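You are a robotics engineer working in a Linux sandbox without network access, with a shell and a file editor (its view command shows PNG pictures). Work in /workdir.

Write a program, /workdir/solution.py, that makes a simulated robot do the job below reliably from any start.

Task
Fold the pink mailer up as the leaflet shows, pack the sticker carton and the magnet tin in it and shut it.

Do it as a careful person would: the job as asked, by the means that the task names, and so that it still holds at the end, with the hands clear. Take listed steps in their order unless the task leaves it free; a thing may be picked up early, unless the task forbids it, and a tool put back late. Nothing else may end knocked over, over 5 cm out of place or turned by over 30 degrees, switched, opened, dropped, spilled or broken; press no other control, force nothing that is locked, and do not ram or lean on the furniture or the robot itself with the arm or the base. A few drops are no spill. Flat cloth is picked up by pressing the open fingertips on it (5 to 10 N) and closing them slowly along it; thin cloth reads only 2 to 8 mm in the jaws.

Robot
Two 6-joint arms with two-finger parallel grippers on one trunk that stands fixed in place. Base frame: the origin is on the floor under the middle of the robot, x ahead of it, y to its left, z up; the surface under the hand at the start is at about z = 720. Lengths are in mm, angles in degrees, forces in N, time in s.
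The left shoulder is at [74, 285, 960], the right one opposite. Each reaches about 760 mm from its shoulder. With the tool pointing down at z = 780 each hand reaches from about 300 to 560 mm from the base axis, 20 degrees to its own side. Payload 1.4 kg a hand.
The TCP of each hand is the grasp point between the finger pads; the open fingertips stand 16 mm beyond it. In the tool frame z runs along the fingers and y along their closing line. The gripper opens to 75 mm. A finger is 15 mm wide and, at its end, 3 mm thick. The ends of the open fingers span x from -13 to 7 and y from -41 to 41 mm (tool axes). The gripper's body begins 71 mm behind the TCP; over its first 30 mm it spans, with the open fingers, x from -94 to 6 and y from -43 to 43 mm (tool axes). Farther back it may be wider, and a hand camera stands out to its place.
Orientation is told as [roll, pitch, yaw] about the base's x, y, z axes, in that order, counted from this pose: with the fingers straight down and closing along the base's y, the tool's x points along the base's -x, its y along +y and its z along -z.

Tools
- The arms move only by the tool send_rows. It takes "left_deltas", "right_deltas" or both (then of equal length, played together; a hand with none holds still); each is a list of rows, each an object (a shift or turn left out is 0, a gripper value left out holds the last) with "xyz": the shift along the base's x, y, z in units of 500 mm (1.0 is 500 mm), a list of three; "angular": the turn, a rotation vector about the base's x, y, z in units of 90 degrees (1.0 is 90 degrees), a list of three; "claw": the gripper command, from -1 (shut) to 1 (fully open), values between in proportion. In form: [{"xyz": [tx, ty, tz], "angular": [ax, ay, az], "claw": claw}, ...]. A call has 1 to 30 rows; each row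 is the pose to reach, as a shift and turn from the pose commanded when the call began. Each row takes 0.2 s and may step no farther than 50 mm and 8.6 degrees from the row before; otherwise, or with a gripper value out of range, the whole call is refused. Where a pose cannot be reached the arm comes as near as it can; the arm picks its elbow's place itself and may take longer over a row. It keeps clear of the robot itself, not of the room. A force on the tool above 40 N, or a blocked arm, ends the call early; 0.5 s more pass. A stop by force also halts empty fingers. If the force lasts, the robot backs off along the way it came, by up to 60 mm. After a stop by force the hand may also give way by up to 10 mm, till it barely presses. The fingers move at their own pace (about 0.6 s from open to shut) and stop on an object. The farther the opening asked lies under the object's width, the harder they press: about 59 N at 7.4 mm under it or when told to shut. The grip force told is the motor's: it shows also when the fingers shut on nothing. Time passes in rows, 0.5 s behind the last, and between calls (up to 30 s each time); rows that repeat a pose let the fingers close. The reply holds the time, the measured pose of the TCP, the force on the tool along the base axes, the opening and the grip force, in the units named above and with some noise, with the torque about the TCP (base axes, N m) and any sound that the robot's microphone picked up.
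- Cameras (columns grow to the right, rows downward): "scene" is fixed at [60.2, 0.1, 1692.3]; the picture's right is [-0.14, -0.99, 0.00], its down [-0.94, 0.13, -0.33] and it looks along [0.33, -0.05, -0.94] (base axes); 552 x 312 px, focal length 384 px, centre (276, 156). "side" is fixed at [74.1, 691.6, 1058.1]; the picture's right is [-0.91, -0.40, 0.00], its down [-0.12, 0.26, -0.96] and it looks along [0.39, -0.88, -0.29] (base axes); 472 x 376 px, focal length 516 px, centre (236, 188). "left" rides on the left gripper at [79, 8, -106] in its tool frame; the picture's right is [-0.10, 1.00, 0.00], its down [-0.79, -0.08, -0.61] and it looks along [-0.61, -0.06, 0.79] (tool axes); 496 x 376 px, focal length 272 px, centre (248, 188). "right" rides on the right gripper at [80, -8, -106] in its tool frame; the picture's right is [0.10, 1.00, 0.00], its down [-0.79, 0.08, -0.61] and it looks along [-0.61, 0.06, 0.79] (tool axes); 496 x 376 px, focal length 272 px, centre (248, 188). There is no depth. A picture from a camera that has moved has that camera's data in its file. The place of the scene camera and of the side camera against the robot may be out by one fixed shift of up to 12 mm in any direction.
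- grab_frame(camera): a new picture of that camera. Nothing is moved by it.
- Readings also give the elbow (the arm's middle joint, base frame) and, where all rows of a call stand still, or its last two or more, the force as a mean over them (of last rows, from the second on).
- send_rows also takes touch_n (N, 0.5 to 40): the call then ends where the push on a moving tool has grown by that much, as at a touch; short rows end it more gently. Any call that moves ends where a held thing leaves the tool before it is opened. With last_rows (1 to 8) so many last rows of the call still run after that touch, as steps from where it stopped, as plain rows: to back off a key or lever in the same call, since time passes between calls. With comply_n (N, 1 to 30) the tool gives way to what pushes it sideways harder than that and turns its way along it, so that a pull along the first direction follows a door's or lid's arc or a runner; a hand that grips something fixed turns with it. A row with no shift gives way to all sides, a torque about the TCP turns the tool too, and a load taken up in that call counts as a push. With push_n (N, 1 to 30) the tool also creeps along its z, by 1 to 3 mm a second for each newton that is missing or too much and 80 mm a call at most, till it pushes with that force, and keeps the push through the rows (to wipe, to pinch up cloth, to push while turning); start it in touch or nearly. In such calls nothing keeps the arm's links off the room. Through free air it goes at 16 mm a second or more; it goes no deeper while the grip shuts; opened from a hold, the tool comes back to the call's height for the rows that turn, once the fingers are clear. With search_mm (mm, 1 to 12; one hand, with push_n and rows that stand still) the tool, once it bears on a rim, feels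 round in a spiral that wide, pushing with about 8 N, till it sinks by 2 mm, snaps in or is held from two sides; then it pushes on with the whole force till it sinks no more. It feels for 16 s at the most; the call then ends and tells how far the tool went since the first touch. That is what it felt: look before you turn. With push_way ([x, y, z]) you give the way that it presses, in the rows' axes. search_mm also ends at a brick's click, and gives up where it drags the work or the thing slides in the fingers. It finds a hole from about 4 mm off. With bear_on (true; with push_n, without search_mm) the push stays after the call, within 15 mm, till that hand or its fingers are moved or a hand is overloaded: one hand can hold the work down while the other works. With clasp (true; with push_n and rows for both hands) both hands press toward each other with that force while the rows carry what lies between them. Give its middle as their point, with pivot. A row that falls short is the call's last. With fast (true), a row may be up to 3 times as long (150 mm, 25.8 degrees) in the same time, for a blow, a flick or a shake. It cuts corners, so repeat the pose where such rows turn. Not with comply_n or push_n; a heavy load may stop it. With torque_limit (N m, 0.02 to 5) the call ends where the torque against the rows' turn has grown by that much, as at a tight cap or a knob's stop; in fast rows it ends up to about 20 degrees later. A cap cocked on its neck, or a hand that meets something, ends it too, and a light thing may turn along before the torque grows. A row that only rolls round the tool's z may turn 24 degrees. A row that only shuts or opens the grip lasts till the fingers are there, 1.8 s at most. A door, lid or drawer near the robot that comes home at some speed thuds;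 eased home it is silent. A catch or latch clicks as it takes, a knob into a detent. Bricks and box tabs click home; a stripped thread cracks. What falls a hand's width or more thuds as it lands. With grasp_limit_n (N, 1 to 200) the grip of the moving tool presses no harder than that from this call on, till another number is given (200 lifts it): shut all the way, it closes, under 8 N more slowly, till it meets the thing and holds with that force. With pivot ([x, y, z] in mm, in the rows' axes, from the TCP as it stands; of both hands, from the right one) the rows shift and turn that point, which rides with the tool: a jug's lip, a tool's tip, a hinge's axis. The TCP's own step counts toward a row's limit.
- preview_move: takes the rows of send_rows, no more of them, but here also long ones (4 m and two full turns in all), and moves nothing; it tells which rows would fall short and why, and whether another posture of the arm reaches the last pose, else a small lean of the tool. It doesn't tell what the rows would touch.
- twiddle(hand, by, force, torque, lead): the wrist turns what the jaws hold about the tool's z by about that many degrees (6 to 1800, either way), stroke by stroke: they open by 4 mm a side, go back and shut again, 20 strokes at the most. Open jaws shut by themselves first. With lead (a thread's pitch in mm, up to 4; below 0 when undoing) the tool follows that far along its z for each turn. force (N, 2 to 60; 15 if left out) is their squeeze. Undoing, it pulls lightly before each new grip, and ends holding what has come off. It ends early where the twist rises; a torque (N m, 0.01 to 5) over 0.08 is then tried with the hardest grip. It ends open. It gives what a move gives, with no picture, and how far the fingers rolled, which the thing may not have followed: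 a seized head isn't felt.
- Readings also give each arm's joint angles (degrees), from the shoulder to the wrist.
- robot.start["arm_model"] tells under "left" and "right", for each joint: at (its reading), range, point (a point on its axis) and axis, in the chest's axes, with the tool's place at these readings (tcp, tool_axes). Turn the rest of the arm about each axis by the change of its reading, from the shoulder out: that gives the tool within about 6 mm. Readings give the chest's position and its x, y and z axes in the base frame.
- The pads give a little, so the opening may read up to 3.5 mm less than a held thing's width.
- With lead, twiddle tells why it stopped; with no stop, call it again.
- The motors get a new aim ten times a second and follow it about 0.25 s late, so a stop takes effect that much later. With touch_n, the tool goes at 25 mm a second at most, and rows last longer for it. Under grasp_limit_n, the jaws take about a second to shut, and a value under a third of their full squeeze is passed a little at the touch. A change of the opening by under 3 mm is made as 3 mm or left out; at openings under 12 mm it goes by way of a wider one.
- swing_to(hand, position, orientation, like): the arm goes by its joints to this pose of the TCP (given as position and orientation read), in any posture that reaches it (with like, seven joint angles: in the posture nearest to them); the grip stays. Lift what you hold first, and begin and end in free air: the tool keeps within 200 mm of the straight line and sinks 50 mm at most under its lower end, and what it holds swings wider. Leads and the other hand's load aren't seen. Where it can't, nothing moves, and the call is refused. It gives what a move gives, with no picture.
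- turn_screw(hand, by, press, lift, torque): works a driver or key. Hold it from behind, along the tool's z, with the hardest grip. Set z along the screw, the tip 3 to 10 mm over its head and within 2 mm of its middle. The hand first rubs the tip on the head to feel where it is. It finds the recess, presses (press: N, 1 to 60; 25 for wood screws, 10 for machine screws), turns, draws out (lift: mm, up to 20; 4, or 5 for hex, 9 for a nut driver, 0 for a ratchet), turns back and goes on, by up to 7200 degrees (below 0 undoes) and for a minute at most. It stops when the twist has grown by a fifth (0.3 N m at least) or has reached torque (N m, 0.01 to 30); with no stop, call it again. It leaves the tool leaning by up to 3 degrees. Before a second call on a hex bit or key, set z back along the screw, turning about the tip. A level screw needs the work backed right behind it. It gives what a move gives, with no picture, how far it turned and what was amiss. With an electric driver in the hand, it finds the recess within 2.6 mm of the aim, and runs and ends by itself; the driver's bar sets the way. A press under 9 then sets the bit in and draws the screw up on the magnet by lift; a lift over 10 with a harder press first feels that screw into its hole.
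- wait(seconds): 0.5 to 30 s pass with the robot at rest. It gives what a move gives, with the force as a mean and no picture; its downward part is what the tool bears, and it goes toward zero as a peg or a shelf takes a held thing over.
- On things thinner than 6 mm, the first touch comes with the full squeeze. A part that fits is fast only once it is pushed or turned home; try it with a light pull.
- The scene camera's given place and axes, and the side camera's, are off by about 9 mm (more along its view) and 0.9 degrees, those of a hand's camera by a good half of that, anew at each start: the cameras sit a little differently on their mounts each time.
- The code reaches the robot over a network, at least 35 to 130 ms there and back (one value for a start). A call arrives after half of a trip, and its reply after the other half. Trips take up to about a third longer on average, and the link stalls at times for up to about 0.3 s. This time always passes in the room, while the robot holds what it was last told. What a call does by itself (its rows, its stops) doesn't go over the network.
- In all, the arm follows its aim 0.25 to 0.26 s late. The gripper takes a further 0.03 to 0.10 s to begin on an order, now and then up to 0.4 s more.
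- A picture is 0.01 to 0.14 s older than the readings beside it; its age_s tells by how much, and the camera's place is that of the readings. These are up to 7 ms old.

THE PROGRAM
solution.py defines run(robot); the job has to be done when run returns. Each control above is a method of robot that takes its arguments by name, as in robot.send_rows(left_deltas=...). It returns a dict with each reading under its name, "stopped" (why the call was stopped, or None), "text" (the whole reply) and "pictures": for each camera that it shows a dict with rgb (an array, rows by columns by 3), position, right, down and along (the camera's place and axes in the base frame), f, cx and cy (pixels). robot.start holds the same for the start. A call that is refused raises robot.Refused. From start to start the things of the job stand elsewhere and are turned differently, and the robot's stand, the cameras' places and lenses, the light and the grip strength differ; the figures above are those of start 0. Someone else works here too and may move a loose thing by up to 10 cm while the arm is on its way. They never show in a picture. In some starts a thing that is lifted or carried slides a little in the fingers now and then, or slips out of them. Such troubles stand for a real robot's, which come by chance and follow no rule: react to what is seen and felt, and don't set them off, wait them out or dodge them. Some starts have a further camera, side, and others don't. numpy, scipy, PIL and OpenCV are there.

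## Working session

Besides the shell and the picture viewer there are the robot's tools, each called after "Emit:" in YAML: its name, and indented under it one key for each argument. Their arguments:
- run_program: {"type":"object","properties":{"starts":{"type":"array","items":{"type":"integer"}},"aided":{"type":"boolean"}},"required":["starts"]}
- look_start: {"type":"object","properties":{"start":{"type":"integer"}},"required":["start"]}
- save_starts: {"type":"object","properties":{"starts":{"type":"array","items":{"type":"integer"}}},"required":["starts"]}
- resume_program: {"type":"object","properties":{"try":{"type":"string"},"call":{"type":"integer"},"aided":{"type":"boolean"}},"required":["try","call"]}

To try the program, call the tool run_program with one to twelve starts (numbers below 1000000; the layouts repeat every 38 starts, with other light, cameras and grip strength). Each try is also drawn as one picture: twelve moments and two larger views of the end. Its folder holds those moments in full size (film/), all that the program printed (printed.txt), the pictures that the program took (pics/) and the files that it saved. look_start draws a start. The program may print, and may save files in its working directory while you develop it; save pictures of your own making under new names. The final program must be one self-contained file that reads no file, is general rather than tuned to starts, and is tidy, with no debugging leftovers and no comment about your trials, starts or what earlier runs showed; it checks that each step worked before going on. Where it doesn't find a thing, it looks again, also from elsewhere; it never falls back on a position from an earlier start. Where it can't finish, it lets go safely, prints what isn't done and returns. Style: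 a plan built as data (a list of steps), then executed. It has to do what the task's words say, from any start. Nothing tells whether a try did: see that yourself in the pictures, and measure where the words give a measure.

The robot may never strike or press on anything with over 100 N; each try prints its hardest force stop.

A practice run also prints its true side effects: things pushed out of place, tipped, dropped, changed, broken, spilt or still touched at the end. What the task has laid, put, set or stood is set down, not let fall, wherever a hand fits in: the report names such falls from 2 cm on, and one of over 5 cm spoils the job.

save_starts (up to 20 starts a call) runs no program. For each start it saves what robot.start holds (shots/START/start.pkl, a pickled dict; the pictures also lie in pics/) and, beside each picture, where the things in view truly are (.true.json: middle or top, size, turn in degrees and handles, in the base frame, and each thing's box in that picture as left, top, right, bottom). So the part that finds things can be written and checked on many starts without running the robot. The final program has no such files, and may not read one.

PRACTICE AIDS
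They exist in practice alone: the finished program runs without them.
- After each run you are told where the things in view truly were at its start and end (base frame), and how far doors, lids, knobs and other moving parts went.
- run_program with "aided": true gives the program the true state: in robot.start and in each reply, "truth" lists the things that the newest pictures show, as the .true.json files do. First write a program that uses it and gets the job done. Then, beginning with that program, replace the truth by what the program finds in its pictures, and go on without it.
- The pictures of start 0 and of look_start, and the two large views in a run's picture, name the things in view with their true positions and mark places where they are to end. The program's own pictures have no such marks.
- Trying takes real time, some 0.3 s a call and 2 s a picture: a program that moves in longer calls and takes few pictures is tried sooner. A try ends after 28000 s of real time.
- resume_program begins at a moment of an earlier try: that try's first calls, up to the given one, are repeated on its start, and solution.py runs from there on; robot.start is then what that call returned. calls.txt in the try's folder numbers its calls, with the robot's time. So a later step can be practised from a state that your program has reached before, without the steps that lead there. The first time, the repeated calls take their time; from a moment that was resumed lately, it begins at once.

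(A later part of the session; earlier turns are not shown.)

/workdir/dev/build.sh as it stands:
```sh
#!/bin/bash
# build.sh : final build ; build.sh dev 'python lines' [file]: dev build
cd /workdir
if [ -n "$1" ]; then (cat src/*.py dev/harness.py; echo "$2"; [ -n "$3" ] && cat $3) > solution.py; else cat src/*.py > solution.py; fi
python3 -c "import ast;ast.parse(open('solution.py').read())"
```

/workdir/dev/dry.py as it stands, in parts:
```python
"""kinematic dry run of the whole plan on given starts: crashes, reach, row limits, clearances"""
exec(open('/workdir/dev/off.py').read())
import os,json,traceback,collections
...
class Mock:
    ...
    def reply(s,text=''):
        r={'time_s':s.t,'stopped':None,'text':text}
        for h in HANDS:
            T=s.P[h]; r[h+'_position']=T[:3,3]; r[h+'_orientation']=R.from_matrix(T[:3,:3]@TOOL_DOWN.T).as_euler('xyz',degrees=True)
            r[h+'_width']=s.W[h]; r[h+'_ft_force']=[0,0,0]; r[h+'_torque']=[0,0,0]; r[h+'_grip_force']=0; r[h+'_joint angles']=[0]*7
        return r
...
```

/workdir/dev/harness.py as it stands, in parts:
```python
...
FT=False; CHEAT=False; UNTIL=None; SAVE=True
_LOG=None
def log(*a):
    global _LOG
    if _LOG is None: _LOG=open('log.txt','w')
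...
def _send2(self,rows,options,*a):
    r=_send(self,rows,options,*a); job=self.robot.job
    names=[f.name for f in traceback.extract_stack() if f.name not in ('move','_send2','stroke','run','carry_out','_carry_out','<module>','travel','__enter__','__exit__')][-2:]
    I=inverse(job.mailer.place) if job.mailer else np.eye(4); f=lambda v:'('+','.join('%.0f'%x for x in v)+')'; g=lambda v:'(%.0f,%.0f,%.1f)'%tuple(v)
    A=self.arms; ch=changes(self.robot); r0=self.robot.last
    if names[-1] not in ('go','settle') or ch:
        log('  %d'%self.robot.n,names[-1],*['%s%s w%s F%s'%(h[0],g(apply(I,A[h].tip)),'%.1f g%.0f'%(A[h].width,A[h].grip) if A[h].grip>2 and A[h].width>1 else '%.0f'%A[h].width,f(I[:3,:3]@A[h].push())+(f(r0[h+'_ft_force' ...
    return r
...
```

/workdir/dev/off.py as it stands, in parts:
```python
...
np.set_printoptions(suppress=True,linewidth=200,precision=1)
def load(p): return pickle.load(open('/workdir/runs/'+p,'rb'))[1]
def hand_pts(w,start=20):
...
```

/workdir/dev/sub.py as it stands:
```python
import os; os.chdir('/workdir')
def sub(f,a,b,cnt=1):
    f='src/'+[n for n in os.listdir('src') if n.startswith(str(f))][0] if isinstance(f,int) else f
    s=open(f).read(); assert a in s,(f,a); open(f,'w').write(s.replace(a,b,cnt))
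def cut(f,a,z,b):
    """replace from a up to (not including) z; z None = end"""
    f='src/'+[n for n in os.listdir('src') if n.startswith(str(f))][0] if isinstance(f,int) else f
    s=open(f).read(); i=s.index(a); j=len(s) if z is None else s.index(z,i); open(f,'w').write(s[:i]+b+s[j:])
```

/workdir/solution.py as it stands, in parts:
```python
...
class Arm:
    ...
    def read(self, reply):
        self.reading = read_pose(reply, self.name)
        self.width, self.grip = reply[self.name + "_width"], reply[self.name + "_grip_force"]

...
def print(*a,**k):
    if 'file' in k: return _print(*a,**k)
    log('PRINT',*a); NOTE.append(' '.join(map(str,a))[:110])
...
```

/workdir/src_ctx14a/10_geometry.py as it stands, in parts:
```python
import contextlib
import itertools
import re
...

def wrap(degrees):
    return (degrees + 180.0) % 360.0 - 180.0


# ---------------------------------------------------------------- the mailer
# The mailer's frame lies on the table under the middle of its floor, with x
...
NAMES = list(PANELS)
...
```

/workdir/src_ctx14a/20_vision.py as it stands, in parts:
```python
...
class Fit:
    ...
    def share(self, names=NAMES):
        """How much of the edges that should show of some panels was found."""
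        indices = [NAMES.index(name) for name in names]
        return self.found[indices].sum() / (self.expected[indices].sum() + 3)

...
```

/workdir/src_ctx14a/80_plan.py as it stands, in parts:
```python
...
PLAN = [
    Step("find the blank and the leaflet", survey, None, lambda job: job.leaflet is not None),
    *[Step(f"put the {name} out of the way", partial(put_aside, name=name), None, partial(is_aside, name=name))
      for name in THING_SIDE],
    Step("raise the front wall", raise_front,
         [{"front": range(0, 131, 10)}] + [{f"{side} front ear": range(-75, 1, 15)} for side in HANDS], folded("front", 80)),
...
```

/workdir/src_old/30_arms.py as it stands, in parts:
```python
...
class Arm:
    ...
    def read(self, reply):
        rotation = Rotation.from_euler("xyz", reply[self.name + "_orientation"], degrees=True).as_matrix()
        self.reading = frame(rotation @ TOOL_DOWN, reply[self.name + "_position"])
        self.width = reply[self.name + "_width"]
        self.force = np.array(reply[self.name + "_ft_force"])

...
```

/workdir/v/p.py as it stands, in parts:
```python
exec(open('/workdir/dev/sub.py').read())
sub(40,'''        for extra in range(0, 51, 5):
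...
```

```bash
cd /workdir; cat src/20_vision.py
```

```text
# ---------------------------------------------------------------- pictures

MAP_SCALE, MAP_ORIGIN = 4.0, np.array([-240.0, -140.0])


def panel_map():
    """A picture of the flat blank that holds each panel's number, from 1."""
    numbers = np.zeros((int(440 * MAP_SCALE), int(480 * MAP_SCALE)), np.uint8)
    outlines = [(n, panel[3]) for n, panel in enumerate(PANELS.values(), 1)] + [(0, slot) for slot in SLOTS]
    for number, outline in outlines:
        cv2.fillPoly(numbers, [np.round((outline - MAP_ORIGIN) * MAP_SCALE).astype(np.int32)], number)
    return numbers


PANEL_MAP = panel_map()


def panel_at(xy):
    cells = np.round((xy - MAP_ORIGIN) * MAP_SCALE)
    cells = np.clip(np.nan_to_num(cells), 0, np.array(PANEL_MAP.shape[::-1]) - 1).astype(int)
    return PANEL_MAP[cells[..., 1], cells[..., 0]]


def rim_points(spacing=4.0):
    """Points on the panels' outlines: panel index, place, outward normal, and whether the card is cut there."""
    rows = []
    for index, outline in [(n, panel[3]) for n, panel in enumerate(PANELS.values())] + [(0, slot) for slot in SLOTS]:
        corners = np.array(outline, float)
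        for a, b in zip(corners, np.roll(corners, -1, 0)):
            count = int(round(np.linalg.norm(b - a) / spacing))
            for point in a + (b - a) * (np.arange(count)[:, None] + 0.5) / max(count, 1):
                for normal in (unit([a[1] - b[1], b[0] - a[0]]) * sign for sign in (1, -1)):
                    if panel_at(point - 0.8 * normal) == index + 1 != panel_at(point + 0.8 * normal):
                        rows.append((index, *point, 0, *normal, 0, panel_at(point + 0.8 * normal) == 0))
    rows = np.array(rows)
    return rows[:, 0].astype(int), rows[:, 1:4], rows[:, 4:7], rows[:, 7] > 0


RIM_PANEL, RIM_POINT, RIM_NORMAL, RIM_CUT = rim_points()


class Picture:
    """A picture with its camera, whose frame has x to the right, y down and z along the view."""

    def __init__(self, shot, level=None):
        self.rgb = np.asarray(shot["rgb"], np.float32)
        axes = np.column_stack([shot["right"], shot["down"], shot["along"]])
        self.camera = frame(Rotation.from_matrix(axes).as_matrix(), shot["position"])
        self.focal, self.centre = shot["f"], np.array([shot["cx"], shot["cy"]]) - 0.5
        self.pink = self.rgb @ np.float32([1, -2, 1])
        self.soft = cv2.GaussianBlur(self.rgb, (0, 0), 1)
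        self.pinkness = self.soft @ np.float32([1, -2, 1]) / (self.soft.sum(2) + 60)
        self.level = np.percentile(self.pinkness, 98.5) - 0.055 if level is None else level
        self.free = np.ones(self.pink.shape, np.float32)
        self.slack = (0.15, 0.7)

    @property
    def eye(self):
        return self.camera[:3, 3]

    def project(self, points, camera=None):
        local = apply(inverse(self.camera if camera is None else camera), points)
        return self.centre + self.focal * local[..., :2] / np.maximum(local[..., 2:], 1.0)

    def ray(self, pixel, camera=None):
        offset = (np.asarray(pixel, float) - self.centre) / self.focal
        rotation = (self.camera if camera is None else camera)[:3, :3]
        return np.concatenate([offset, np.ones_like(offset[..., :1])], -1) @ rotation.T

    def on_level(self, pixel, z):
        return to_level(self.eye, self.ray(pixel), z)

    def evidence(self):
        """1 where the mailer shows, -1 where the table or the room's floor does, 0 elsewhere."""
        pink = self.pinkness > self.level
        tinted = self.soft @ np.float32([1, 0, -1]) > 0.07 * self.soft.sum(2)
        return self.free * (pink.astype(np.float32) - (tinted & ~pink))

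    def covered(self, outlines, camera=None):
        mask = np.zeros(self.pink.shape, np.uint8)
        for outline in outlines:
            cv2.fillPoly(mask, [np.clip(self.project(outline, camera) * 8, -3e4, 3e4).astype(np.int32)], 1, shift=3)
        return mask


def to_level(eye, rays, z):
    return eye + rays * (z - eye[2]) / np.minimum(rays[..., 2:], -1e-3)


def sample(image, pixels):
    pixels = np.clip(pixels, -50, 5000).astype(np.float32)
    if pixels.ndim == 2:
        return sample(image, pixels[:, None])[:, 0]
    return cv2.remap(image, pixels[..., 0], pixels[..., 1], cv2.INTER_LINEAR, borderValue=0)


def from_above(picture, image, middle, cells, cell, z=TABLE_Z):
    """An image redrawn as a map of a level, with x along its rows and so many cells to each side of a middle."""
    x, y = np.meshgrid(*[middle[k] + np.arange(-cells, cells + 1) * cell for k in (0, 1)])
    return sample(image, picture.project(np.stack([x, y, np.full_like(x, z)], -1)))


def search_mailer(picture, mailer, reach, turns, cell=4.0):
    """The mailer at the place within a reach, and the turn, that fits a picture best."""
    half, spare = int(330 / cell), int(reach / cell)
    middle = mailer.place[:3, 3]
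    evidence = from_above(picture, picture.evidence(), middle, half + spare, cell, TABLE_Z + CARD / 2)
    best = (-np.inf, None)
    for yaw in yaw_of(mailer.place) + np.asarray(turns):
        shape = np.zeros((2 * half + 1,) * 2, np.float32)
        for outline in mailer.but(place=on_table(*middle[:2], yaw)).outlines():
            shadow = to_level(picture.eye, outline - picture.eye, TABLE_Z + CARD / 2) - middle
            cv2.fillPoly(shape, [np.clip(8 * (shadow[:, :2] / cell + half), -3e4, 3e4).astype(np.int32)], 1, shift=3)
        pattern = 1.5 * shape - 0.5 * cv2.dilate(shape, np.ones((9, 9)))
        _, score, _, corner = cv2.minMaxLoc(cv2.matchTemplate(evidence, pattern, cv2.TM_CCORR))
        if score > best[0]:
            best = (score, on_table(*(middle[:2] + (np.array(corner) - spare) * cell), yaw))
    return mailer.but(place=best[1])


def scan_creases(pictures, mailer, ranges):
    """The mailer with the angles, of some ranges or as they are, at which it best covers what is pink."""
    evidences = [picture.evidence() for picture in pictures]
    choices = [{}] + [{name: value for names, value in zip(ranges, values) for name in names.split(", ")}
                      for values in itertools.product(*ranges.values())]

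    def score(angles):
        outlines = mailer.but(angles).outlines()
        change = sum(abs(angle - mailer.angles[name]) for name, angle in angles.items())
        return sum(cv2.sumElems(evidence * picture.covered(outlines))[0] for picture, evidence in zip(pictures, evidences)) - change

    return mailer.but(max(choices, key=score))


def find_steps(picture, pixels, normals, radius):
    """Along each normal, how far off the pink ends and how sharply (0 where it can't be seen)."""
    if not len(pixels):
        return np.zeros(0), np.zeros(0)
    steps = np.arange(-radius - 2.5, radius + 3, 0.5)
    lines = pixels[:, None] + steps[None, :, None] * normals[:, None]
    profile = sample(picture.pink, lines)
    along = normals[:, None, ::-1] * [1, -1]
    profile = (profile + sample(picture.pink, lines + along) + sample(picture.pink, lines - along)) / 3
    kernel = np.float32([[0.5, 1, 1, 0.7, 0, -0.7, -1, -1, -0.5]]) / 3.2
    drop = cv2.filter2D(profile, -1, kernel)
    drop[cv2.erode(sample(picture.free, lines), np.ones((1, 9))) < 0.99] = 0
    weighted = drop * (1 - 0.3 * (steps / (radius + 2.5)) ** 2)
    peak = np.argmax(weighted[:, 4:-4], 1) + 4
    a, b, c = (drop[np.arange(len(peak)), peak + k] for k in (-1, 0, 1))
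    offset = steps[peak] + 0.25 * np.clip((a - c) / np.minimum(a - 2 * b + c, -1e-3), -2, 2)
    return offset, np.where((b >= a) & (b >= c) & (a > 0) & (c > 0), b, 0)


def nearest_card(frames, eye, rays):
    """How many ray lengths from an eye each ray first meets the mailer."""
    nearest = np.full(len(rays), np.inf)
    for number, f in enumerate(frames, 1):
        origin, ways = apply(inverse(f), eye), rays @ f[:3, :3]
        lengths = (CARD * (origin[2] > 0) - origin[2]) / np.where(np.abs(ways[:, 2]) < 1e-9, 1e-9, ways[:, 2])
        hit = (lengths > 0) & (panel_at(origin[:2] + lengths[:, None] * ways[:, :2]) == number)
        nearest = np.where(hit, np.minimum(nearest, lengths), nearest)
    return nearest


def placed(frames, panels, points):
    return np.einsum("nij,nj->ni", frames[panels, :3, :3], points) + frames[panels, :3, 3]


def visible_rim(picture, camera, frames):
    """The rim points at which a picture should show the end of the pink: panel, point, pixel, outward normal."""
    eye = camera[:3, 3]
    upper = np.array([apply(inverse(f), eye)[2] > 0 for f in frames])[RIM_PANEL]
    points = RIM_POINT + np.outer(upper, CARD * UP)
    spots = placed(frames, RIM_PANEL, points)
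    pixels = picture.project(spots, camera)

    def moved(step):
        return picture.project(placed(frames, RIM_PANEL, points + step), camera) - pixels

    normals = moved(np.cross(UP, RIM_NORMAL))[:, ::-1] * [1, -1]
    normals /= np.linalg.norm(normals, axis=1, keepdims=True) + 1e-9
    breadth = (moved(-20 * RIM_NORMAL) * normals).sum(1)
    normals *= -np.sign(breadth)[:, None]
    cut_shows = RIM_CUT & ((moved(np.outer(1 - 2 * upper, CARD * UP)) * normals).sum(1) > 1.3)
    clear = np.isinf(nearest_card(frames, eye, picture.ray(pixels + 2.5 * normals, camera)))
    seen = nearest_card(frames, eye, spots - eye) > 1 - 4 / np.linalg.norm(spots - eye, axis=1)
    keep = seen & (clear | cut_shows) & (np.abs(breadth) > 3) & (sample(picture.free, pixels) > 0.99)
    keep &= (spots - eye) @ camera[:3, 2] > 30
    return RIM_PANEL[keep], points[keep], pixels[keep], normals[keep]


class Fit:
    """The mailer fitted to the pink's edges in some pictures, from a guess and how far that may be off."""

    def __init__(self, pictures, guess, slack=(8.0, 3.0), loose=None, radii=(8, 6, 4, 3, 2)):
        self.pictures, self.guess, self.loose = pictures, guess, loose or {}
        self.spread = np.concatenate([(slack[0], slack[0], slack[1]), list(self.loose.values())]
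                                     + [np.repeat(picture.slack, 3) for picture in pictures])
        x = np.zeros(len(self.spread))
        is_angle = (np.arange(len(x)) >= 3) & (np.arange(len(x)) < 3 + len(self.loose))
        for radius in radii:
            self.match(x, radius)
            result = least_squares(self.misfit, x, loss="cauchy", f_scale=max(0.7, radius / 4), max_nfev=5)
            x = np.where(is_angle, np.clip(result.x, -2.5, 2.5), result.x)
        self.mailer, self.cameras = self.state(x)
        fitting = np.concatenate([mark[0] for mark in self.marks])[np.abs(result.fun[:-len(x)]) < 1.2]
        self.found = np.bincount(fitting, minlength=len(NAMES))

    def state(self, x):
        values = x * self.spread
        angles = {name: self.guess.angles[name] + value for name, value in zip(self.loose, values[3:])}
        twists = values[3 + len(self.loose):].reshape(-1, 6)
        return (self.guess.but(angles, self.guess.place @ twist([0, 0, values[2], *values[:2], 0])),
                [picture.camera @ twist(t) for picture, t in zip(self.pictures, twists)])

    def match(self, x, radius):
        mailer, cameras = self.state(x)
        frames = np.array(list(mailer.frames().values()))
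        self.marks, self.bars, self.expected = [], [], np.zeros(len(NAMES), int)
        for picture, camera in zip(self.pictures, cameras):
            panels, points, pixels, normals = visible_rim(picture, camera, frames)
            self.expected += np.bincount(panels, minlength=len(NAMES))
            offset, strength = find_steps(picture, pixels, normals, radius)
            self.bars.append(max(6.0, 0.25 * np.percentile(np.append(strength, 0), 95)))
            good = strength > self.bars[-1]
            self.marks.append((panels[good], points[good], (pixels + offset[:, None] * normals)[good], normals[good]))

    def misfit(self, x):
        mailer, cameras = self.state(x)
        frames = np.array(list(mailer.frames().values()))
        errors = [((picture.project(placed(frames, panels, points), camera) - pixels) * normals).sum(1)
                  for picture, camera, (panels, points, pixels, normals) in zip(self.pictures, cameras, self.marks)]
        return np.concatenate(errors + [0.5 * x])

    def share(self, names=NAMES):
        """How much of the edges that should show of some panels was found."""
        indices = [NAMES.index(name) for name in names]
        return self.found[indices].sum() / (self.expected[indices].sum() + 3)

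    def rescan(self, ranges, before):
        """The mailer with the angles at which its edges show best: as fitted, as before, or anywhere in a lone flap's range."""
        def score(mailer, names):
            frames, total = np.array(list(mailer.frames().values())), 0.0
            for picture, camera, bar, evidence in zip(self.pictures, self.cameras, self.bars, evidences):
                offset, strength = find_steps(picture, *visible_rim(picture, camera, frames)[2:], 3)
                total += (2 * (strength > bar) * np.exp(-offset ** 2 / 8) - 1).sum()
                total += 0.05 * cv2.sumElems(evidence * picture.covered(mailer.outlines(), camera))[0]
            return total - 0.15 * sum(abs(mailer.angles[name] - before.angles[name]) for name in names)

        best, evidences = self.mailer, [picture.evidence() for picture in self.pictures]
        for group in ranges:
            names = ", ".join(group).split(", ")
            choices = [{}, {name: before.angles[name] for name in names}]
            if len(names) == 1:
                choices += [{names[0]: angle} for angle in np.arange(min(group[names[0]]), max(group[names[0]]) + 1, 6.0)]
            best = max(map(best.but, choices), key=partial(score, names=names))
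        return best


def make_out(pictures, before, ranges, fixed):
    """The fit of a mailer that may have been moved, and whose angles may have changed within some groups of ranges."""
    def fitted(guess):
        loose = {name: 4.0 for name, angle in guess.angles.items() if angle and name not in fixed}
        return Fit(pictures, guess, loose=loose | {name: 6.0 for group in ranges for name in ", ".join(group).split(", ")})

    ranges = [{names: span for names, span in group.items() if fixed.isdisjoint(names.split(", "))} for group in ranges]
    ranges, fits = [group for group in ranges if group], []
    for reach, turns in ((0, None), (40, np.arange(-15, 16, 3)), (140, np.arange(-60, 61, 4)), (280, np.arange(-180, 180, 5))):
        guess = search_mailer(pictures[0], before, reach, turns) if reach else before
        for group in ranges:
            guess = scan_creases(pictures, guess, group)
        fits.append(fitted(guess))
        fit = max(fits, key=Fit.share)
        if fit.share() > (0.7 if reach < 100 else 0.5):
            break
    guess = fit.rescan(ranges, before)
    return fit if guess.angles == fit.mailer.angles else fitted(guess)


# A finger's sections, from its tip back: tool z, least and most tool x, thickness.
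FINGER = np.array([(16, -5, 6.5, 2.5), (-4, -22, 6.5, 5), (-24, -38, 6.5, 12), (-40, -56, 6.5, 20), (-60, -92, 6.5, 28)])
GRIPPER_BODY = np.array([(x, y, z) for x in (-94, 7) for y in (-65, 65) for z in (-60, -72)], float)


def finger_section(section, side, width):
    z, x0, x1, thick = section
    return [(x, side * (width / 2 + y), z) for x in (x0, x1) for y in (0, thick)]


def hide_gripper(picture, tool, width, margin):
    """Marks the part of a picture that a gripper covers as not free."""
    parts = [GRIPPER_BODY] + [np.array(finger_section(a, side, width) + finger_section(b, side, width))
                              for a, b in zip(FINGER, FINGER[1:]) for side in (-1, 1)]
    covered = np.zeros(picture.free.shape, np.uint8)
    for part in parts:
        corners = np.clip(picture.project(apply(tool, part)), -2000, 2000)
        cv2.fillConvexPoly(covered, cv2.convexHull(corners.astype(np.int32)), 1)
    picture.free[cv2.dilate(covered, np.ones((2 * margin + 1,) * 2)) > 0] = 0


def hide_balls(picture, balls):
    ring = np.column_stack([np.cos(np.arange(12) * np.pi / 6), np.sin(np.arange(12) * np.pi / 6)])
    outlines = []
    for ball in balls:
        if (ball[:3] - picture.eye) @ picture.camera[:3, 2] > 1.5 * ball[3]:
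            across = np.linalg.svd((ball[:3] - picture.eye)[None])[2][1:]
            outlines.append(ball[:3] + (ball[3] + 3) * ring @ across)
    picture.free[picture.covered(outlines) > 0] = 0


FINGERTIP_MARK = np.array([5.3, 39.7, 16.0])


def find_fingertips(picture, tool):
    """The pixels of the two open fingers' foremost points, or None."""
    grey = cv2.GaussianBlur(picture.rgb.max(2), (0, 0), 0.7)
    found = []
    for side in (-1, 1):
        u, v = np.round(picture.project(apply(tool, FINGERTIP_MARK * [1, side, 1]))).astype(int)
        patch = cv2.resize(grey[v - 35:v + 60, u - 45:u + 45], None, fx=4, fy=4, interpolation=cv2.INTER_LINEAR)
        dark, light = np.percentile(patch[-60:], 15), np.percentile(patch[:120], 30)
        _, labels, stats, _ = cv2.connectedComponentsWithStats((patch < (dark + light) / 2).astype(np.uint8))
        if light < 1.6 * dark or len(stats) < 2:
            return None
        rows, columns = np.nonzero(labels == 1 + np.argmax(stats[1:, cv2.CC_STAT_AREA]))
        top = rows < rows.min() + 8
        if rows.min() < 8 or np.ptp(columns[top]) > 45:
            return None
        found.append(np.array([u - 45 + columns[top].mean() / 4 - 0.375, v - 35 + rows.min() / 4 - 0.5]))
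    return np.array(found)
```

```bash
cd /workdir; dev/build.sh; python3 - <<'E'
import ast,re,collections
s=open('/workdir/solution.py').read(); t=ast.parse(s)
defs=set()
for n in ast.walk(t):
    if isinstance(n,(ast.FunctionDef,ast.ClassDef)): defs.add(n.name)
    if isinstance(n,ast.Name) and isinstance(n.ctx,ast.Store): defs.add(n.id)
    if isinstance(n,ast.Attribute) and isinstance(n.ctx,ast.Store): defs.add(n.attr)
    if isinstance(n,ast.arg): defs.add(n.arg)
    if isinstance(n,ast.alias): defs.add(n.asname or n.name)
loads=collections.Counter()
for n in ast.walk(t):
    if isinstance(n,ast.Name) and isinstance(n.ctx,ast.Load): loads[n.id]+=1
    if isinstance(n,ast.Attribute) and isinstance(n.ctx,ast.Load): loads[n.attr]+=1
print('unused',sorted(d for d in defs if not loads[d]))
# unused locals/args per function
for f in ast.walk(t):
    if isinstance(f,ast.FunctionDef):
        st={n.id for n in ast.walk(f) if isinstance(n,ast.Name) and isinstance(n.ctx,ast.Store)}|{a.arg for a in f.args.args}
        ld={n.id for n in ast.walk(f) if isinstance(n,ast.Name) and isinstance(n.ctx,ast.Load)}
        if st-ld-{'_','self'}: print(f.name,st-ld-{'_','self'})
print(len(s.splitlines()),'lines; longest',max(map(len,s.splitlines())),sum(len(l)>130 for l in s.splitlines()))
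E
grep -n "\.grip\b[^(]" solution.py; grep -n "share(" solution.py | head -20
```

```text
unused ['_', '__init__', 'run', 'wrap']
1943 lines; longest 135 5
658:        self.width, self.grip = reply[self.name + "_width"], reply[self.name + "_grip_force"]
383:    def share(self, names=NAMES):
422:        if fit.share() > (0.7 if reach < 100 else 0.5):
868:    if fit.share() < 0.5 or fit.found.sum() < 120:
880:        if fits[-1].share() > 0.6:
883:    return fit if fit.share() > 0.5 and fit.found.sum() > 75 else None
1061:        if fit.share() < 0.36:
```

```bash
cd /workdir; python3 - <<'E'
exec(open('dev/sub.py').read())
sub(10,'''def wrap(degrees):
    return (degrees + 180.0) % 360.0 - 180.0


''','')
sub(10,'import contextlib\n','''"""Folds the pink mailer as its leaflet shows, packs the sticker carton and the magnet tin in it and shuts it.

The mailer is followed as a model of hinged panels that is fitted to the pictures. The arms are soft, so a force is
applied by aiming beyond a pose, and is felt as the lag of the joints. PLAN, at the end, lists the steps.
"""
import contextlib
''')
sub(20,'''        fitting = np.concatenate([mark[0] for mark in self.marks])[np.abs(result.fun[:-len(x)]) < 1.2]
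        self.found = np.bincount(fitting, minlength=len(NAMES))
''','''        self.found = np.count_nonzero(np.abs(result.fun[:-len(x)]) < 1.2)
''')
sub(20,"self.marks, self.bars, self.expected = [], [], np.zeros(len(NAMES), int)","self.marks, self.bars, self.expected = [], [], 0")
sub(20,"self.expected += np.bincount(panels, minlength=len(NAMES))","self.expected += len(points)")
sub(20,'''    def share(self, names=NAMES):
        """How much of the edges that should show of some panels was found."""
        indices = [NAMES.index(name) for name in names]
        return self.found[indices].sum() / (self.expected[indices].sum() + 3)
''','''    def share(self):
        """How much of the edges that should show was found."""
        return self.found / (self.expected + 3)
''')
sub(40,'fit.found.sum()','fit.found',2)
sub(30,'''        self.width, self.grip = reply[self.name + "_width"], reply[self.name + "_grip_force"]''','''        self.width = reply[self.name + "_width"]''')
sub('dev/harness.py','fit.found.sum()','fit.found')
sub('dev/harness.py','_LOG=None\n','_LOG=None\ndef wrap(d): return (d+180.0)%360.0-180.0\n')
sub('dev/harness.py',"'%.1f g%.0f'%(A[h].width,A[h].grip) if A[h].grip>2","'%.1f g%.0f'%(A[h].width,r0[h+'_grip_force']) if r0[h+'_grip_force']>2")
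sub('dev/off.py','def load(','def wrap(d): return (d+180.0)%360.0-180.0\ndef load(')
E
grep -n "NAMES" src/*.py; grep -n "return fit$\|= job.track\|return self.job.track" src/*.py; awk 'length>130 {print FILENAME": "FNR": "length}' src/*.py; python3 dev/dry.py 3; dev/build.sh dev 'CHEAT=False'
```

```text
src/10_geometry.py:125:NAMES = list(PANELS)
src/10_geometry.py:134:        self.angles = dict.fromkeys(NAMES[1:], 0.0) | (angles or {})
src/50_job.py:138:        return fit
src/60_hand.py:51:        return self.job.track(*ranges, hands=(self.name,))
src/20_vision.py: 131: 132
src/50_job.py: 76: 131
src/64_box.py: 57: 131
src/64_box.py: 173: 131
src/70_packing.py: 33: 135
3 t=809 calls 506 x 408.0 408.0 
```

Emit:
run_program:
  starts: [77,56,57,58,66,71,84,87,68,59,45,54]
  aided: true

```text
start 77: the program ran to its end; ended at 1067 s after 739 calls; force stops 0; side effects: none; picture: runs/078_start77/film.png
truly, at the start (base frame, mm): pink mailer middle [293.0, -98.0, 721.0], turned -81.0 degrees; sticker carton middle [384.0, 206.0, 728.0], turned -19.0 degrees; pink mailer inside top [297.0, -97.0, 723.0], turned -81.0 degrees; magnet tin middle [385.0, -393.0, 728.0], turned 109.0 degrees; pink mailer left wall top middle [268.0, 56.0, 721.0], turned to 0.0 degrees (shut 90.0, open 0.0); pink mailer left inner wall middle [263.0, 88.0, 721.0], turned to 0.0 degrees (shut 90.0, open 0.0); pink mailer left outer wall middle [273.0, 23.0, 721.0], turned to -0.0 degrees (shut 90.0, open 0.0); pink mailer left back ear middle [358.0, 29.0, 721.0], turned to 0.0 degrees (shut 90.0, open 0.0); pink mailer right outer wall middle [313.0, -219.0, 721.0], turned to -0.0 degrees (shut 90.0, open 0.0); pink mailer right wall top middle [318.0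, -252.0, 721.0], turned to 0.0 degrees (shut 90.0, open 0.0); pink mailer right inner wall middle [323.0, -284.0, 721.0], turned to 0.0 degrees (shut 90.0, open 0.0); pink mailer left front ear middle [191.0, 2.0, 721.0], turned to -0.0 degrees (shut 90.0, open 0.0); pink mailer right back ear middle [395.0, -198.0, 721.0], turned to 0.0 degrees (shut 90.0, open 0.0); pink mailer right front ear middle [228.0, -225.0, 721.0], turned to -0.0 degrees (shut 90.0, open 0.0); pink mailer left lid wing middle [446.0, 32.0, 721.0], turned to 0.0 degrees (shut 90.0, open 0.0); pink mailer back wall middle [378.0, -84.0, 721.0], turned to -0.0 degrees (shut 90.0, open 0.0)
truly, at the end (base frame, mm): pink mailer middle [412.0, -9.0, 721.0], turned -114.0 degrees; sticker carton middle [429.0, 9.0, 731.0], turned -25.0 degrees; pink mailer inside top [416.0, -10.0, 723.0], turned -114.0 degrees; magnet tin middle [401.0, -42.0, 731.0], turned 175.0 degrees; pink mailer right wall top middle [375.0, -91.0, 780.0], turned to 90.8 degrees (shut 90.0, open 0.0); pink mailer right outer wall middle [374.0, -94.0, 751.0], turned to 89.5 degrees (shut 90.0, open 0.0); pink mailer right back ear middle [403.0, -104.0, 749.0], turned to 89.5 degrees (shut 90.0, open 0.0); pink mailer right inner wall middle [376.0, -87.0, 751.0], turned to 88.5 degrees (shut 90.0, open 0.0); pink mailer right lid wing middle [379.0, -83.0, 757.0], turned to 92.5 degrees (shut 90.0, open 0.0); pink mailer right front ear middle [346.0, -78.0, 750.0], turned to 89.5 degrees (shut 90.0, open 0.0); pink mailer left front ear middle [421.0, 86.0, 750.0], turned to 89.5 degrees (shut 90.0, open 0.0); pink mailer left wall top middle [450.0, 73.0, 781.0], turned to 90.5 degrees (shut 90.0, open 0.0); pink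 mailer left outer wall middle [451.0, 76.0, 751.0], turned to 89.5 degrees (shut 90.0, open 0.0); pink mailer left inner wall middle [448.0, 70.0, 751.0], turned to 88.9 degrees (shut 90.0, open 0.0); pink mailer left lid wing middle [447.0, 65.0, 757.0], turned to 92.5 degrees (shut 90.0, open 0.0); pink mailer left back ear middle [478.0, 60.0, 749.0], turned to 89.5 degrees (shut 90.0, open 0.0)
truly, parts that move: pink mailer left wall top turns from 90 (shut) to 0 (open) degrees: 0 at the start, 0 to 99.4 on the way, 90.5 at the end; pink mailer left inner wall turns from 90 (shut) to 0 (open) degrees: 0 at the start, 0 to 107.4 on the way, 88.9 at the end; pink mailer left outer wall turns from 90 (shut) to 0 (open) degrees: -0 at the start, -0 to 90.4 on the way, 89.5 at the end; pink mailer left back ear turns from 90 (shut) to 0 (open) degrees: 0 at the start, -75.9 to 160.1 on the way, 89.5 at the end; pink mailer right outer wall turns from 90 (shut) to 0 (open) degrees: -0 at the start, -0 to 90.4 on the way, 89.5 at the end; pink mailer right wall top turns from 90 (shut) to 0 (open) degrees: 0 at the start, 0 to 98.9 on the way, 90.8 at the end; pink mailer right inner wall turns from 90 (shut) to 0 (open) degrees: 0 at the start, 0 to 109.2 on the way, 88.5 at the end; pink mailer left front ear turns from 90 (shut) to 0 (open) degrees: -0 at the start, -78.9 to 165 on the way, 89.5 at the end
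end 14 (410,-10,-115) err(-2,-1,-1) front=90 back=90 lid=84[92] tuck=84 lo=90 lt=90 li=90 lfe=90 lbe=90 lw=95 ro=90 rt=90 ri=90 rfe=90 rbe=90 rw=96 real 1587s

start 56: the program ran to its end; ended at 1080 s after 757 calls; force stops 0; side effects: none; picture: runs/078_start56/film.png
truly, at the start (base frame, mm): pink mailer middle [396.0, -197.0, 721.0], turned -84.0 degrees; sticker carton middle [503.0, 193.0, 728.0], turned 121.0 degrees; pink mailer inside top [400.0, -197.0, 723.0], turned -84.0 degrees; magnet tin middle [531.0, -442.0, 728.0], turned -14.0 degrees; pink mailer right front ear middle [323.0, -320.0, 721.0], turned to -0.0 degrees (shut 90.0, open 0.0); pink mailer right inner wall middle [414.0, -384.0, 721.0], turned to 0.0 degrees (shut 90.0, open 0.0); pink mailer right wall top middle [411.0, -352.0, 721.0], turned to 0.0 degrees (shut 90.0, open 0.0); pink mailer right outer wall middle [408.0, -320.0, 721.0], turned to -0.0 degrees (shut 90.0, open 0.0); long wall middle [563.0, 330.0, 542.0], turned -90.0 degrees; pink mailer front wall middle [311.0, -205.0, 721.0], turned to 0.0 degrees (shut 90.0, open 0.0)
truly, at the end (base frame, mm): pink mailer middle [410.0, -11.0, 721.0], turned -115.0 degrees; sticker carton middle [431.0, 5.0, 731.0], turned 158.0 degrees; pink mailer inside top [414.0, -13.0, 723.0], turned -115.0 degrees; magnet tin middle [397.0, -46.0, 731.0], turned 71.0 degrees; pink mailer right wall top middle [373.0, -93.0, 780.0], turned to 93.1 degrees (shut 90.0, open 0.0); pink mailer right outer wall middle [371.0, -96.0, 751.0], turned to 89.5 degrees (shut 90.0, open 0.0); pink mailer right back ear middle [401.0, -106.0, 749.0], turned to 89.5 degrees (shut 90.0, open 0.0); pink mailer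 right inner wall middle [374.0, -90.0, 751.0], turned to 86.2 degrees (shut 90.0, open 0.0); pink mailer right lid wing middle [377.0, -86.0, 757.0], turned to 91.9 degrees (shut 90.0, open 0.0); pink mailer right front ear middle [344.0, -80.0, 750.0], turned to 89.5 degrees (shut 90.0, open 0.0); pink mailer left front ear middle [419.0, 84.0, 750.0], turned to 89.5 degrees (shut 90.0, open 0.0); pink mailer left wall top middle [448.0, 71.0, 780.0], turned to 92.8 degrees (shut 90.0, open 0.0); pink mailer left outer wall middle [450.0, 74.0, 751.0], turned to 89.5 degrees (shut 90.0, open 0.0); pink mailer left inner wall middle [447.0, 67.0, 751.0], turned to 86.5 degrees (shut 90.0, open 0.0); pink mailer left lid wing middle [445.0, 62.0, 757.0], turned to 90.7 degrees (shut 90.0, open 0.0); pink mailer left back ear middle [476.0, 57.0, 749.0], turned to 89.5 degrees (shut 90.0, open 0.0)
truly, parts that move: pink mailer right front ear turns from 90 (shut) to 0 (open) degrees: -0 at the start, -78.8 to 171.6 on the way, 89.5 at the end; pink mailer right inner wall turns from 90 (shut) to 0 (open) degrees: 0 at the start, 0 to 110 on the way, 86.2 at the end; pink mailer right wall top turns from 90 (shut) to 0 (open) degrees: 0 at the start, 0 to 99.5 on the way, 93.1 at the end; pink mailer right outer wall turns from 90 (shut) to 0 (open) degrees: -0 at the start, -0 to 90.4 on the way, 89.5 at the end; pink mailer front wall turns from 90 (shut) to 0 (open) degrees: 0 at the start, 0 to 161.3 on the way, 89.5 at the end; pink mailer right back ear turns from 90 (shut) to 0 (open) degrees: 0 at the start, -77.7 to 166.8 on the way, 89.5 at the end; pink mailer back wall turns from 90 (shut) to 0 (open) degrees: -0 at the start, -0 to 161 on the way, 90.9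 at the end; pink mailer left front ear turns from 90 (shut) to 0 (open) degrees: -0 at the start, -78.8 to 165 on the way, 89.5 at the end
1@29 put the carton out of the way: ok x2 Trying to put the carton out of the way: the carton has been moved
end 14 (410,-11,-115) err(-0,0,-0) front=90 back=90 lid=84[92] tuck=85 lo=90 lt=90 li=90 lfe=90 lbe=90 lw=92 ro=90 rt=90 ri=90 rfe=90 rbe=90 rw=92 real 1600s

start 57: the program ran to its end; ended at 1157 s after 800 calls; force stops 0; side effects: none; picture: runs/078_start57/film.png
truly, at the start (base frame, mm): pink mailer middle [436.0, -38.0, 721.0], turned -84.0 degrees; sticker carton middle [576.0, 327.0, 728.0], turned -65.0 degrees; pink mailer inside top [440.0, -37.0, 723.0], turned -84.0 degrees; magnet tin middle [585.0, -243.0, 728.0], turned -157.0 degrees; pink mailer left inner wall middle [415.0, 149.0, 721.0], turned to 0.0 degrees (shut 90.0, open 0.0); pink mailer left wall top middle [418.0, 117.0, 721.0], turned to 0.0 degrees (shut 90.0, open 0.0); pink mailer left outer wall middle [422.0, 85.0, 721.0], turned to -0.0 degrees (shut 90.0, open 0.0); pink mailer left front ear middle [339.0, 67.0, 721.0], turned to -0.0 degrees (shut 90.0, open 0.0); pink mailer left back ear middle [507.0, 86.0, 721.0], turned to 0.0 degrees (shut 90.0, open 0.0); pink mailer front wall middle [351.0, -47.0, 721.0], turned to -0.0 degrees (shut 90.0, open 0.0); pink mailer back wall middle [521.0, -28.0, 721.0], turned to -0.0 degrees (shut 90.0, open 0.0); pink mailer left lid wing middle [594.0, 85.0, 721.0], turned to 0.0 degrees (shut 90.0, open 0.0); pink mailer lid middle [605.0, -19.0, 721.0], turned to 0.0 degrees (shut 90.0, open 0.0); pink mailer right front ear middle [365.0, -161.0, 721.0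], turned to 0.0 degrees (shut 90.0, open 0.0); pink mailer right outer wall middle [450.0, -160.0, 721.0], turned to -0.0 degrees (shut 90.0, open 0.0); pink mailer right back ear middle [533.0, -142.0, 721.0], turned to 0.0 degrees (shut 90.0, open 0.0)
truly, at the end (base frame, mm): pink mailer middle [407.0, -12.0, 721.0], turned -115.0 degrees; sticker carton middle [430.0, 1.0, 731.0], turned -24.0 degrees; pink mailer inside top [410.0, -14.0, 723.0], turned -115.0 degrees; magnet tin middle [396.0, -42.0, 731.0], turned -98.0 degrees; pink mailer right wall top middle [368.0, -93.0, 781.0], turned to 88.7 degrees (shut 90.0, open 0.0); pink mailer right outer wall middle [366.0, -96.0, 751.0], turned to 89.5 degrees (shut 90.0, open 0.0); pink mailer right back ear middle [396.0, -107.0, 749.0], turned to 89.5 degrees (shut 90.0, open 0.0); pink mailer right inner wall middle [369.0, -90.0, 752.0], turned to 90.6 degrees (shut 90.0, open 0.0); pink mailer right lid wing middle [372.0, -86.0, 756.0], turned to 91.1 degrees (shut 90.0, open 0.0); pink mailer right front ear middle [339.0, -79.0, 750.0], turned to 89.5 degrees (shut 90.0, open 0.0); pink mailer left front ear middle [417.0, 83.0, 750.0], turned to 89.5 degrees (shut 90.0, open 0.0); pink mailer left wall top middle [445.0, 70.0, 780.0], turned to 92.9 degrees (shut 90.0, open 0.0); pink mailer left outer wall middle [447.0, 73.0, 751.0], turned to 89.5 degrees (shut 90.0, open 0.0); pink mailer left inner wall middle [444.0, 66.0, 751.0], turned to 86.4 degrees (shut 90.0, open 0.0); pink mailer left lid wing middle [442.0, 62.0, 757.0], turned to 91.1 degrees (shut 90.0, open 0.0); pink mailer left back ear middle [473.0, 56.0, 749.0], turned to 89.5 degrees (shut 90.0, open 0.0)
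truly, parts that move: pink mailer left inner wall turns from 90 (shut) to 0 (open) degrees: 0 at the start, 0 to 107.1 on the way, 86.4 at the end; pink mailer left wall top turns from 90 (shut) to 0 (open) degrees: 0 at the start, 0 to 98.6 on the way, 92.9 at the end; pink mailer left outer wall turns from 90 (shut) to 0 (open) degrees: -0 at the start, -0.2 to 90.4 on the way, 89.5 at the end; pink mailer left front ear turns from 90 (shut) to 0 (open) degrees: -0 at the start, -78.9 to 171.9 on the way, 89.5 at the end; pink mailer left back ear turns from 90 (shut) to 0 (open) degrees: 0 at the start, -78.9 to 159.7 on the way, 89.5 at the end; pink mailer front wall turns from 90 (shut) to 0 (open) degrees: -0 at the start, -0 to 161.5 on the way, 89.4 at the end; pink mailer back wall turns from 90 (shut) to 0 (open) degrees: -0 at the start, -0 to 161.8 on the way, 90.9 at the end; pink mailer left lid wing turns from 90 (shut) to 0 (open) degrees: 0 at the start, -0.1 to 172 on the way, 91.1 at the end
12@644 pack the carton: ok x2 Trying to pack the carton: the carton has been moved
end 14 (404,-12,-115) err(-3,-0,0) front=90 back=90 lid=84[92] tuck=86 lo=90 lt=90 li=90 lfe=90 lbe=90 lw=89 ro=90 rt=90 ri=90 rfe=90 rbe=90 rw=91 real 1667s

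start 58: the program ran to its end; ended at 1189 s after 824 calls; force stops 0; side effects: none; picture: runs/078_start58/film.png
truly, at the start (base frame, mm): pink mailer middle [278.0, -111.0, 721.0], turned -94.0 degrees; sticker carton middle [436.0, 207.0, 728.0], turned -170.0 degrees; pink mailer inside top [282.0, -112.0, 723.0], turned -94.0 degrees; magnet tin middle [373.0, -422.0, 728.0], turned 6.0 degrees; pink mailer left inner wall middle [292.0, 76.0, 721.0], turned to 0.0 degrees (shut 90.0, open 0.0); pink mailer left wall top middle [289.0, 44.0, 721.0], turned to 0.0 degrees (shut 90.0, open 0.0); pink mailer left outer wall middle [287.0, 11.0, 721.0], turned to -0.0 degrees (shut 90.0, open 0.0); pink mailer left back ear middle [371.0, -3.0, 721.0], turned to 0.0 degrees (shut 90.0, open 0.0); pink mailer left front ear middle [202.0, 9.0, 721.0], turned to -0.0 degrees (shut 90.0, open 0.0); pink mailer right wall top middle [266.0, -267.0, 721.0], turned to 0.0 degrees (shut 90.0, open 0.0); pink mailer right outer wall middle [268.0, -234.0, 721.0], turned to -0.0 degrees (shut 90.0, open 0.0); pink mailer right inner wall middle [263.0, -299.0, 721.0], turned to 0.0 degrees (shut 90.0, open 0.0); pink mailer left lid wing middle [456.0, -21.0, 721.0], turned to 0.0 degrees (shut 90.0, open 0.0); pink mailer right back ear middle [353.0, -232.0, 721.0], turned to 0.0 degrees (shut 90.0, open 0.0); pink mailer right front ear middle [185.0, -220.0, 721.0], turned to -0.0 degrees (shut 90.0, open 0.0); pink mailer back wall middle [364.0, -118.0, 721.0], turned to -0.0 degrees (shut 90.0, open 0.0)
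truly, at the end (base frame, mm): pink mailer middle [410.0, -8.0, 721.0], turned -115.0 degrees; sticker carton middle [431.0, 0.0, 731.0], turned 155.0 degrees; pink mailer inside top [413.0, -10.0, 723.0], turned -115.0 degrees; magnet tin middle [400.0, -39.0, 740.0], turned 73.0 degrees; pink mailer right wall top middle [371.0, -90.0, 780.0], turned to 93.5 degrees (shut 90.0, open 0.0); pink mailer right outer wall middle [370.0, -93.0, 751.0], turned to 89.5 degrees (shut 90.0, open 0.0); pink mailer right back ear middle [400.0, -103.0, 749.0], turned to 89.5 degrees (shut 90.0, open 0.0); pink mailer right inner wall middle [373.0, -86.0, 751.0], turned to 85.8 degrees (shut 90.0, open 0.0); pink mailer right lid wing middle [376.0, -82.0, 756.0], turned to 90.4 degrees (shut 90.0, open 0.0); pink mailer right front ear middle [343.0, -76.0, 750.0], turned to 89.5 degrees (shut 90.0, open 0.0); pink mailer left front ear middle [419.0, 87.0, 750.0], turned to 89.5 degrees (shut 90.0, open 0.0); pink mailer left wall top middle [448.0, 74.0, 780.0], turned to 92.8 degrees (shut 90.0, open 0.0); pink mailer left outer wall middle [449.0, 77.0, 751.0], turned to 89.5 degrees (shut 90.0, open 0.0); pink mailer left inner wall middle [446.0, 70.0, 751.0], turned to 86.5 degrees (shut 90.0, open 0.0); pink mailer left lid wing middle [445.0, 66.0, 757.0], turned to 90.5 degrees (shut 90.0, open 0.0); pink mailer left back ear middle [476.0, 60.0, 749.0], turned to 89.5 degrees (shut 90.0, open 0.0)
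truly, parts that move: pink mailer left inner wall turns from 90 (shut) to 0 (open) degrees: 0 at the start, 0 to 109.3 on the way, 86.5 at the end; pink mailer left wall top turns from 90 (shut) to 0 (open) degrees: 0 at the start, 0 to 99.1 on the way, 92.8 at the end; pink mailer left outer wall turns from 90 (shut) to 0 (open) degrees: -0 at the start, -0 to 90.4 on the way, 89.5 at the end; pink mailer left back ear turns from 90 (shut) to 0 (open) degrees: 0 at the start, -36.1 to 158.3 on the way, 89.5 at the end; pink mailer left front ear turns from 90 (shut) to 0 (open) degrees: -0 at the start, -76.6 to 171 on the way, 89.5 at the end; pink mailer right wall top turns from 90 (shut) to 0 (open) degrees: 0 at the start, 0 to 99.2 on the way, 93.5 at the end; pink mailer right outer wall turns from 90 (shut) to 0 (open) degrees: -0 at the start, -0 to 90.4 on the way, 89.5 at the end; pink mailer right inner wall turns from 90 (shut) to 0 (open) degrees: 0 at the start, 0 to 110.6 on the way, 85.8 at the end
1@25 put the carton out of the way: ok x2 Trying to put the carton out of the way: the carton is not firmly in the fingers
5@264 fold the right ears in: ok x2 
end 14 (408,-12,-115) err(-2,-4,-0) front=90 back=90 lid=84[92] tuck=85 lo=90 lt=90 li=90 lfe=90 lbe=90 lw=86[90] ro=90 rt=90 ri=90[86] rfe=90 rbe=90 rw=91 real 1742s

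start 66: the program ran to its end; ended at 1083 s after 753 calls; force stops 0; side effects: none; picture: runs/078_start66/film.png
truly, at the start (base frame, mm): pink mailer middle [469.0, -82.0, 721.0], turned 17.0 degrees; sticker carton middle [552.0, 241.0, 728.0], turned 44.0 degrees; pink mailer inside top [468.0, -78.0, 723.0], turned 17.0 degrees; magnet tin middle [490.0, -306.0, 728.0], turned 112.0 degrees; pink mailer tuck flap middle [397.0, 158.0, 721.0], turned to 0.0 degrees (shut 90.0, open 0.0); pink mailer left front ear middle [384.0, -196.0, 721.0], turned to -0.0 degrees (shut 90.0, open 0.0)
truly, at the end (base frame, mm): pink mailer middle [415.0, -14.0, 721.0], turned -112.0 degrees; sticker carton middle [432.0, 4.0, 731.0], turned -23.0 degrees; pink mailer inside top [418.0, -16.0, 723.0], turned -112.0 degrees; magnet tin middle [404.0, -46.0, 731.0], turned 180.0 degrees; pink mailer right wall top middle [380.0, -97.0, 781.0], turned to 89.5 degrees (shut 90.0, open 0.0); pink mailer right outer wall middle [379.0, -101.0, 751.0], turned to 89.5 degrees (shut 90.0, open 0.0); pink mailer right back ear middle [409.0, -109.0, 749.0], turned to 89.5 degrees (shut 90.0, open 0.0); pink mailer right inner wall middle [382.0, -94.0, 752.0], turned to 89.8 degrees (shut 90.0, open 0.0); pink mailer right front ear middle [351.0, -85.0, 750.0], turned to 89.5 degrees (shut 90.0, open 0.0); pink mailer right lid wing middle [385.0, -87.0, 757.0], turned to 99.2 degrees (shut 90.0, open 0.0); pink mailer left front ear middle [420.0, 81.0, 750.0], turned to 89.5 degrees (shut 90.0, open 0.0); pink mailer left wall top middle [449.0, 69.0, 780.0], turned to 92.7 degrees (shut 90.0, open 0.0); pink mailer left outer wall middle [450.0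, 72.0, 751.0], turned to 89.5 degrees (shut 90.0, open 0.0); pink mailer left inner wall middle [448.0, 66.0, 751.0], turned to 86.6 degrees (shut 90.0, open 0.0); pink mailer left lid wing middle [447.0, 61.0, 757.0], turned to 91.1 degrees (shut 90.0, open 0.0); pink mailer lid middle [415.0, -14.0, 778.0], turned to 91.5 degrees (shut 90.0, open 0.0)
truly, parts that move: pink mailer tuck flap turns from 90 (shut) to 0 (open) degrees: 0 at the start, 0 to 128.6 on the way, 88 at the end; pink mailer left front ear turns from 90 (shut) to 0 (open) degrees: -0 at the start, -78.9 to 172 on the way, 89.5 at the end; pink mailer lid turns from 90 (shut) to 0 (open) degrees: -0 at the start, -73 to 91.5 on the way, 91.5 at the end; pink mailer left lid wing turns from 90 (shut) to 0 (open) degrees: 0 at the start, 0 to 171 on the way, 91.1 at the end; pink mailer right lid wing turns from 90 (shut) to 0 (open) degrees: 0 at the start, -0.2 to 170.6 on the way, 99.2 at the end; pink mailer left inner wall turns from 90 (shut) to 0 (open) degrees: -0 at the start, -0 to 107.4 on the way, 86.6 at the end; pink mailer left wall top turns from 90 (shut) to 0 (open) degrees: -0 at the start, -0 to 99.1 on the way, 92.7 at the end; pink mailer left outer wall turns from 90 (shut) to 0 (open) degrees: -0 at the start, -0 to 90.4 on the way, 89.5 at the end
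end 14 (412,-11,-113) err(-3,3,-1) front=90 back=90 lid=83[92] tuck=85 lo=90 lt=90 li=90 lfe=90 lbe=90 lw=97[91] ro=90 rt=90 ri=90 rfe=90 rbe=90 rw=101 real 1617s

start 71: the program ran to its end; ended at 1011 s after 722 calls; force stops 0; side effects: none; picture: runs/078_start71/film.png
truly, at the start (base frame, mm): pink mailer middle [371.0, -144.0, 721.0], turned 143.0 degrees; sticker carton middle [489.0, 291.0, 728.0], turned -17.0 degrees; pink mailer inside top [369.0, -147.0, 723.0], turned 143.0 degrees; magnet tin middle [488.0, -378.0, 728.0], turned -145.0 degrees; pink mailer left back ear middle [413.0, -281.0, 721.0], turned to 0.0 degrees (shut 90.0, open 0.0); pink mailer right front ear middle [330.0, -8.0, 721.0], turned to -0.0 degrees (shut 90.0, open 0.0); pink mailer left lid wing middle [352.0, -343.0, 721.0], turned to 0.0 degrees (shut 90.0, open 0.0); pink mailer left outer wall middle [470.0, -218.0, 721.0], turned to -0.0 degrees (shut 90.0, open 0.0); pink mailer back wall middle [320.0, -213.0, 721.0], turned to -0.0 degrees (shut 90.0, open 0.0); pink mailer left wall top middle [496.0, -237.0, 721.0], turned to 0.0 degrees (shut 90.0, open 0.0); pink mailer lid middle [270.0, -281.0, 721.0], turned to -0.0 degrees (shut 90.0, open 0.0); pink mailer left inner wall middle [522.0, -257.0, 721.0], turned to 0.0 degrees (shut 90.0, open 0.0); pink mailer right wall top middle [246.0, -51.0, 721.0], turned to -0.0 degrees (shut 90.0, open 0.0); pink mailer right inner wall middle [220.0, -32.0, 721.0], turned to -0.0 degrees (shut 90.0, open 0.0); pink mailer right outer wall middle [273.0, -71.0, 721.0], turned to -0.0 degrees (shut 90.0, open 0.0); pink mailer front wall middle [423.0, -75.0, 721.0], turned to 0.0 degrees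 (shut 90.0, open 0.0)
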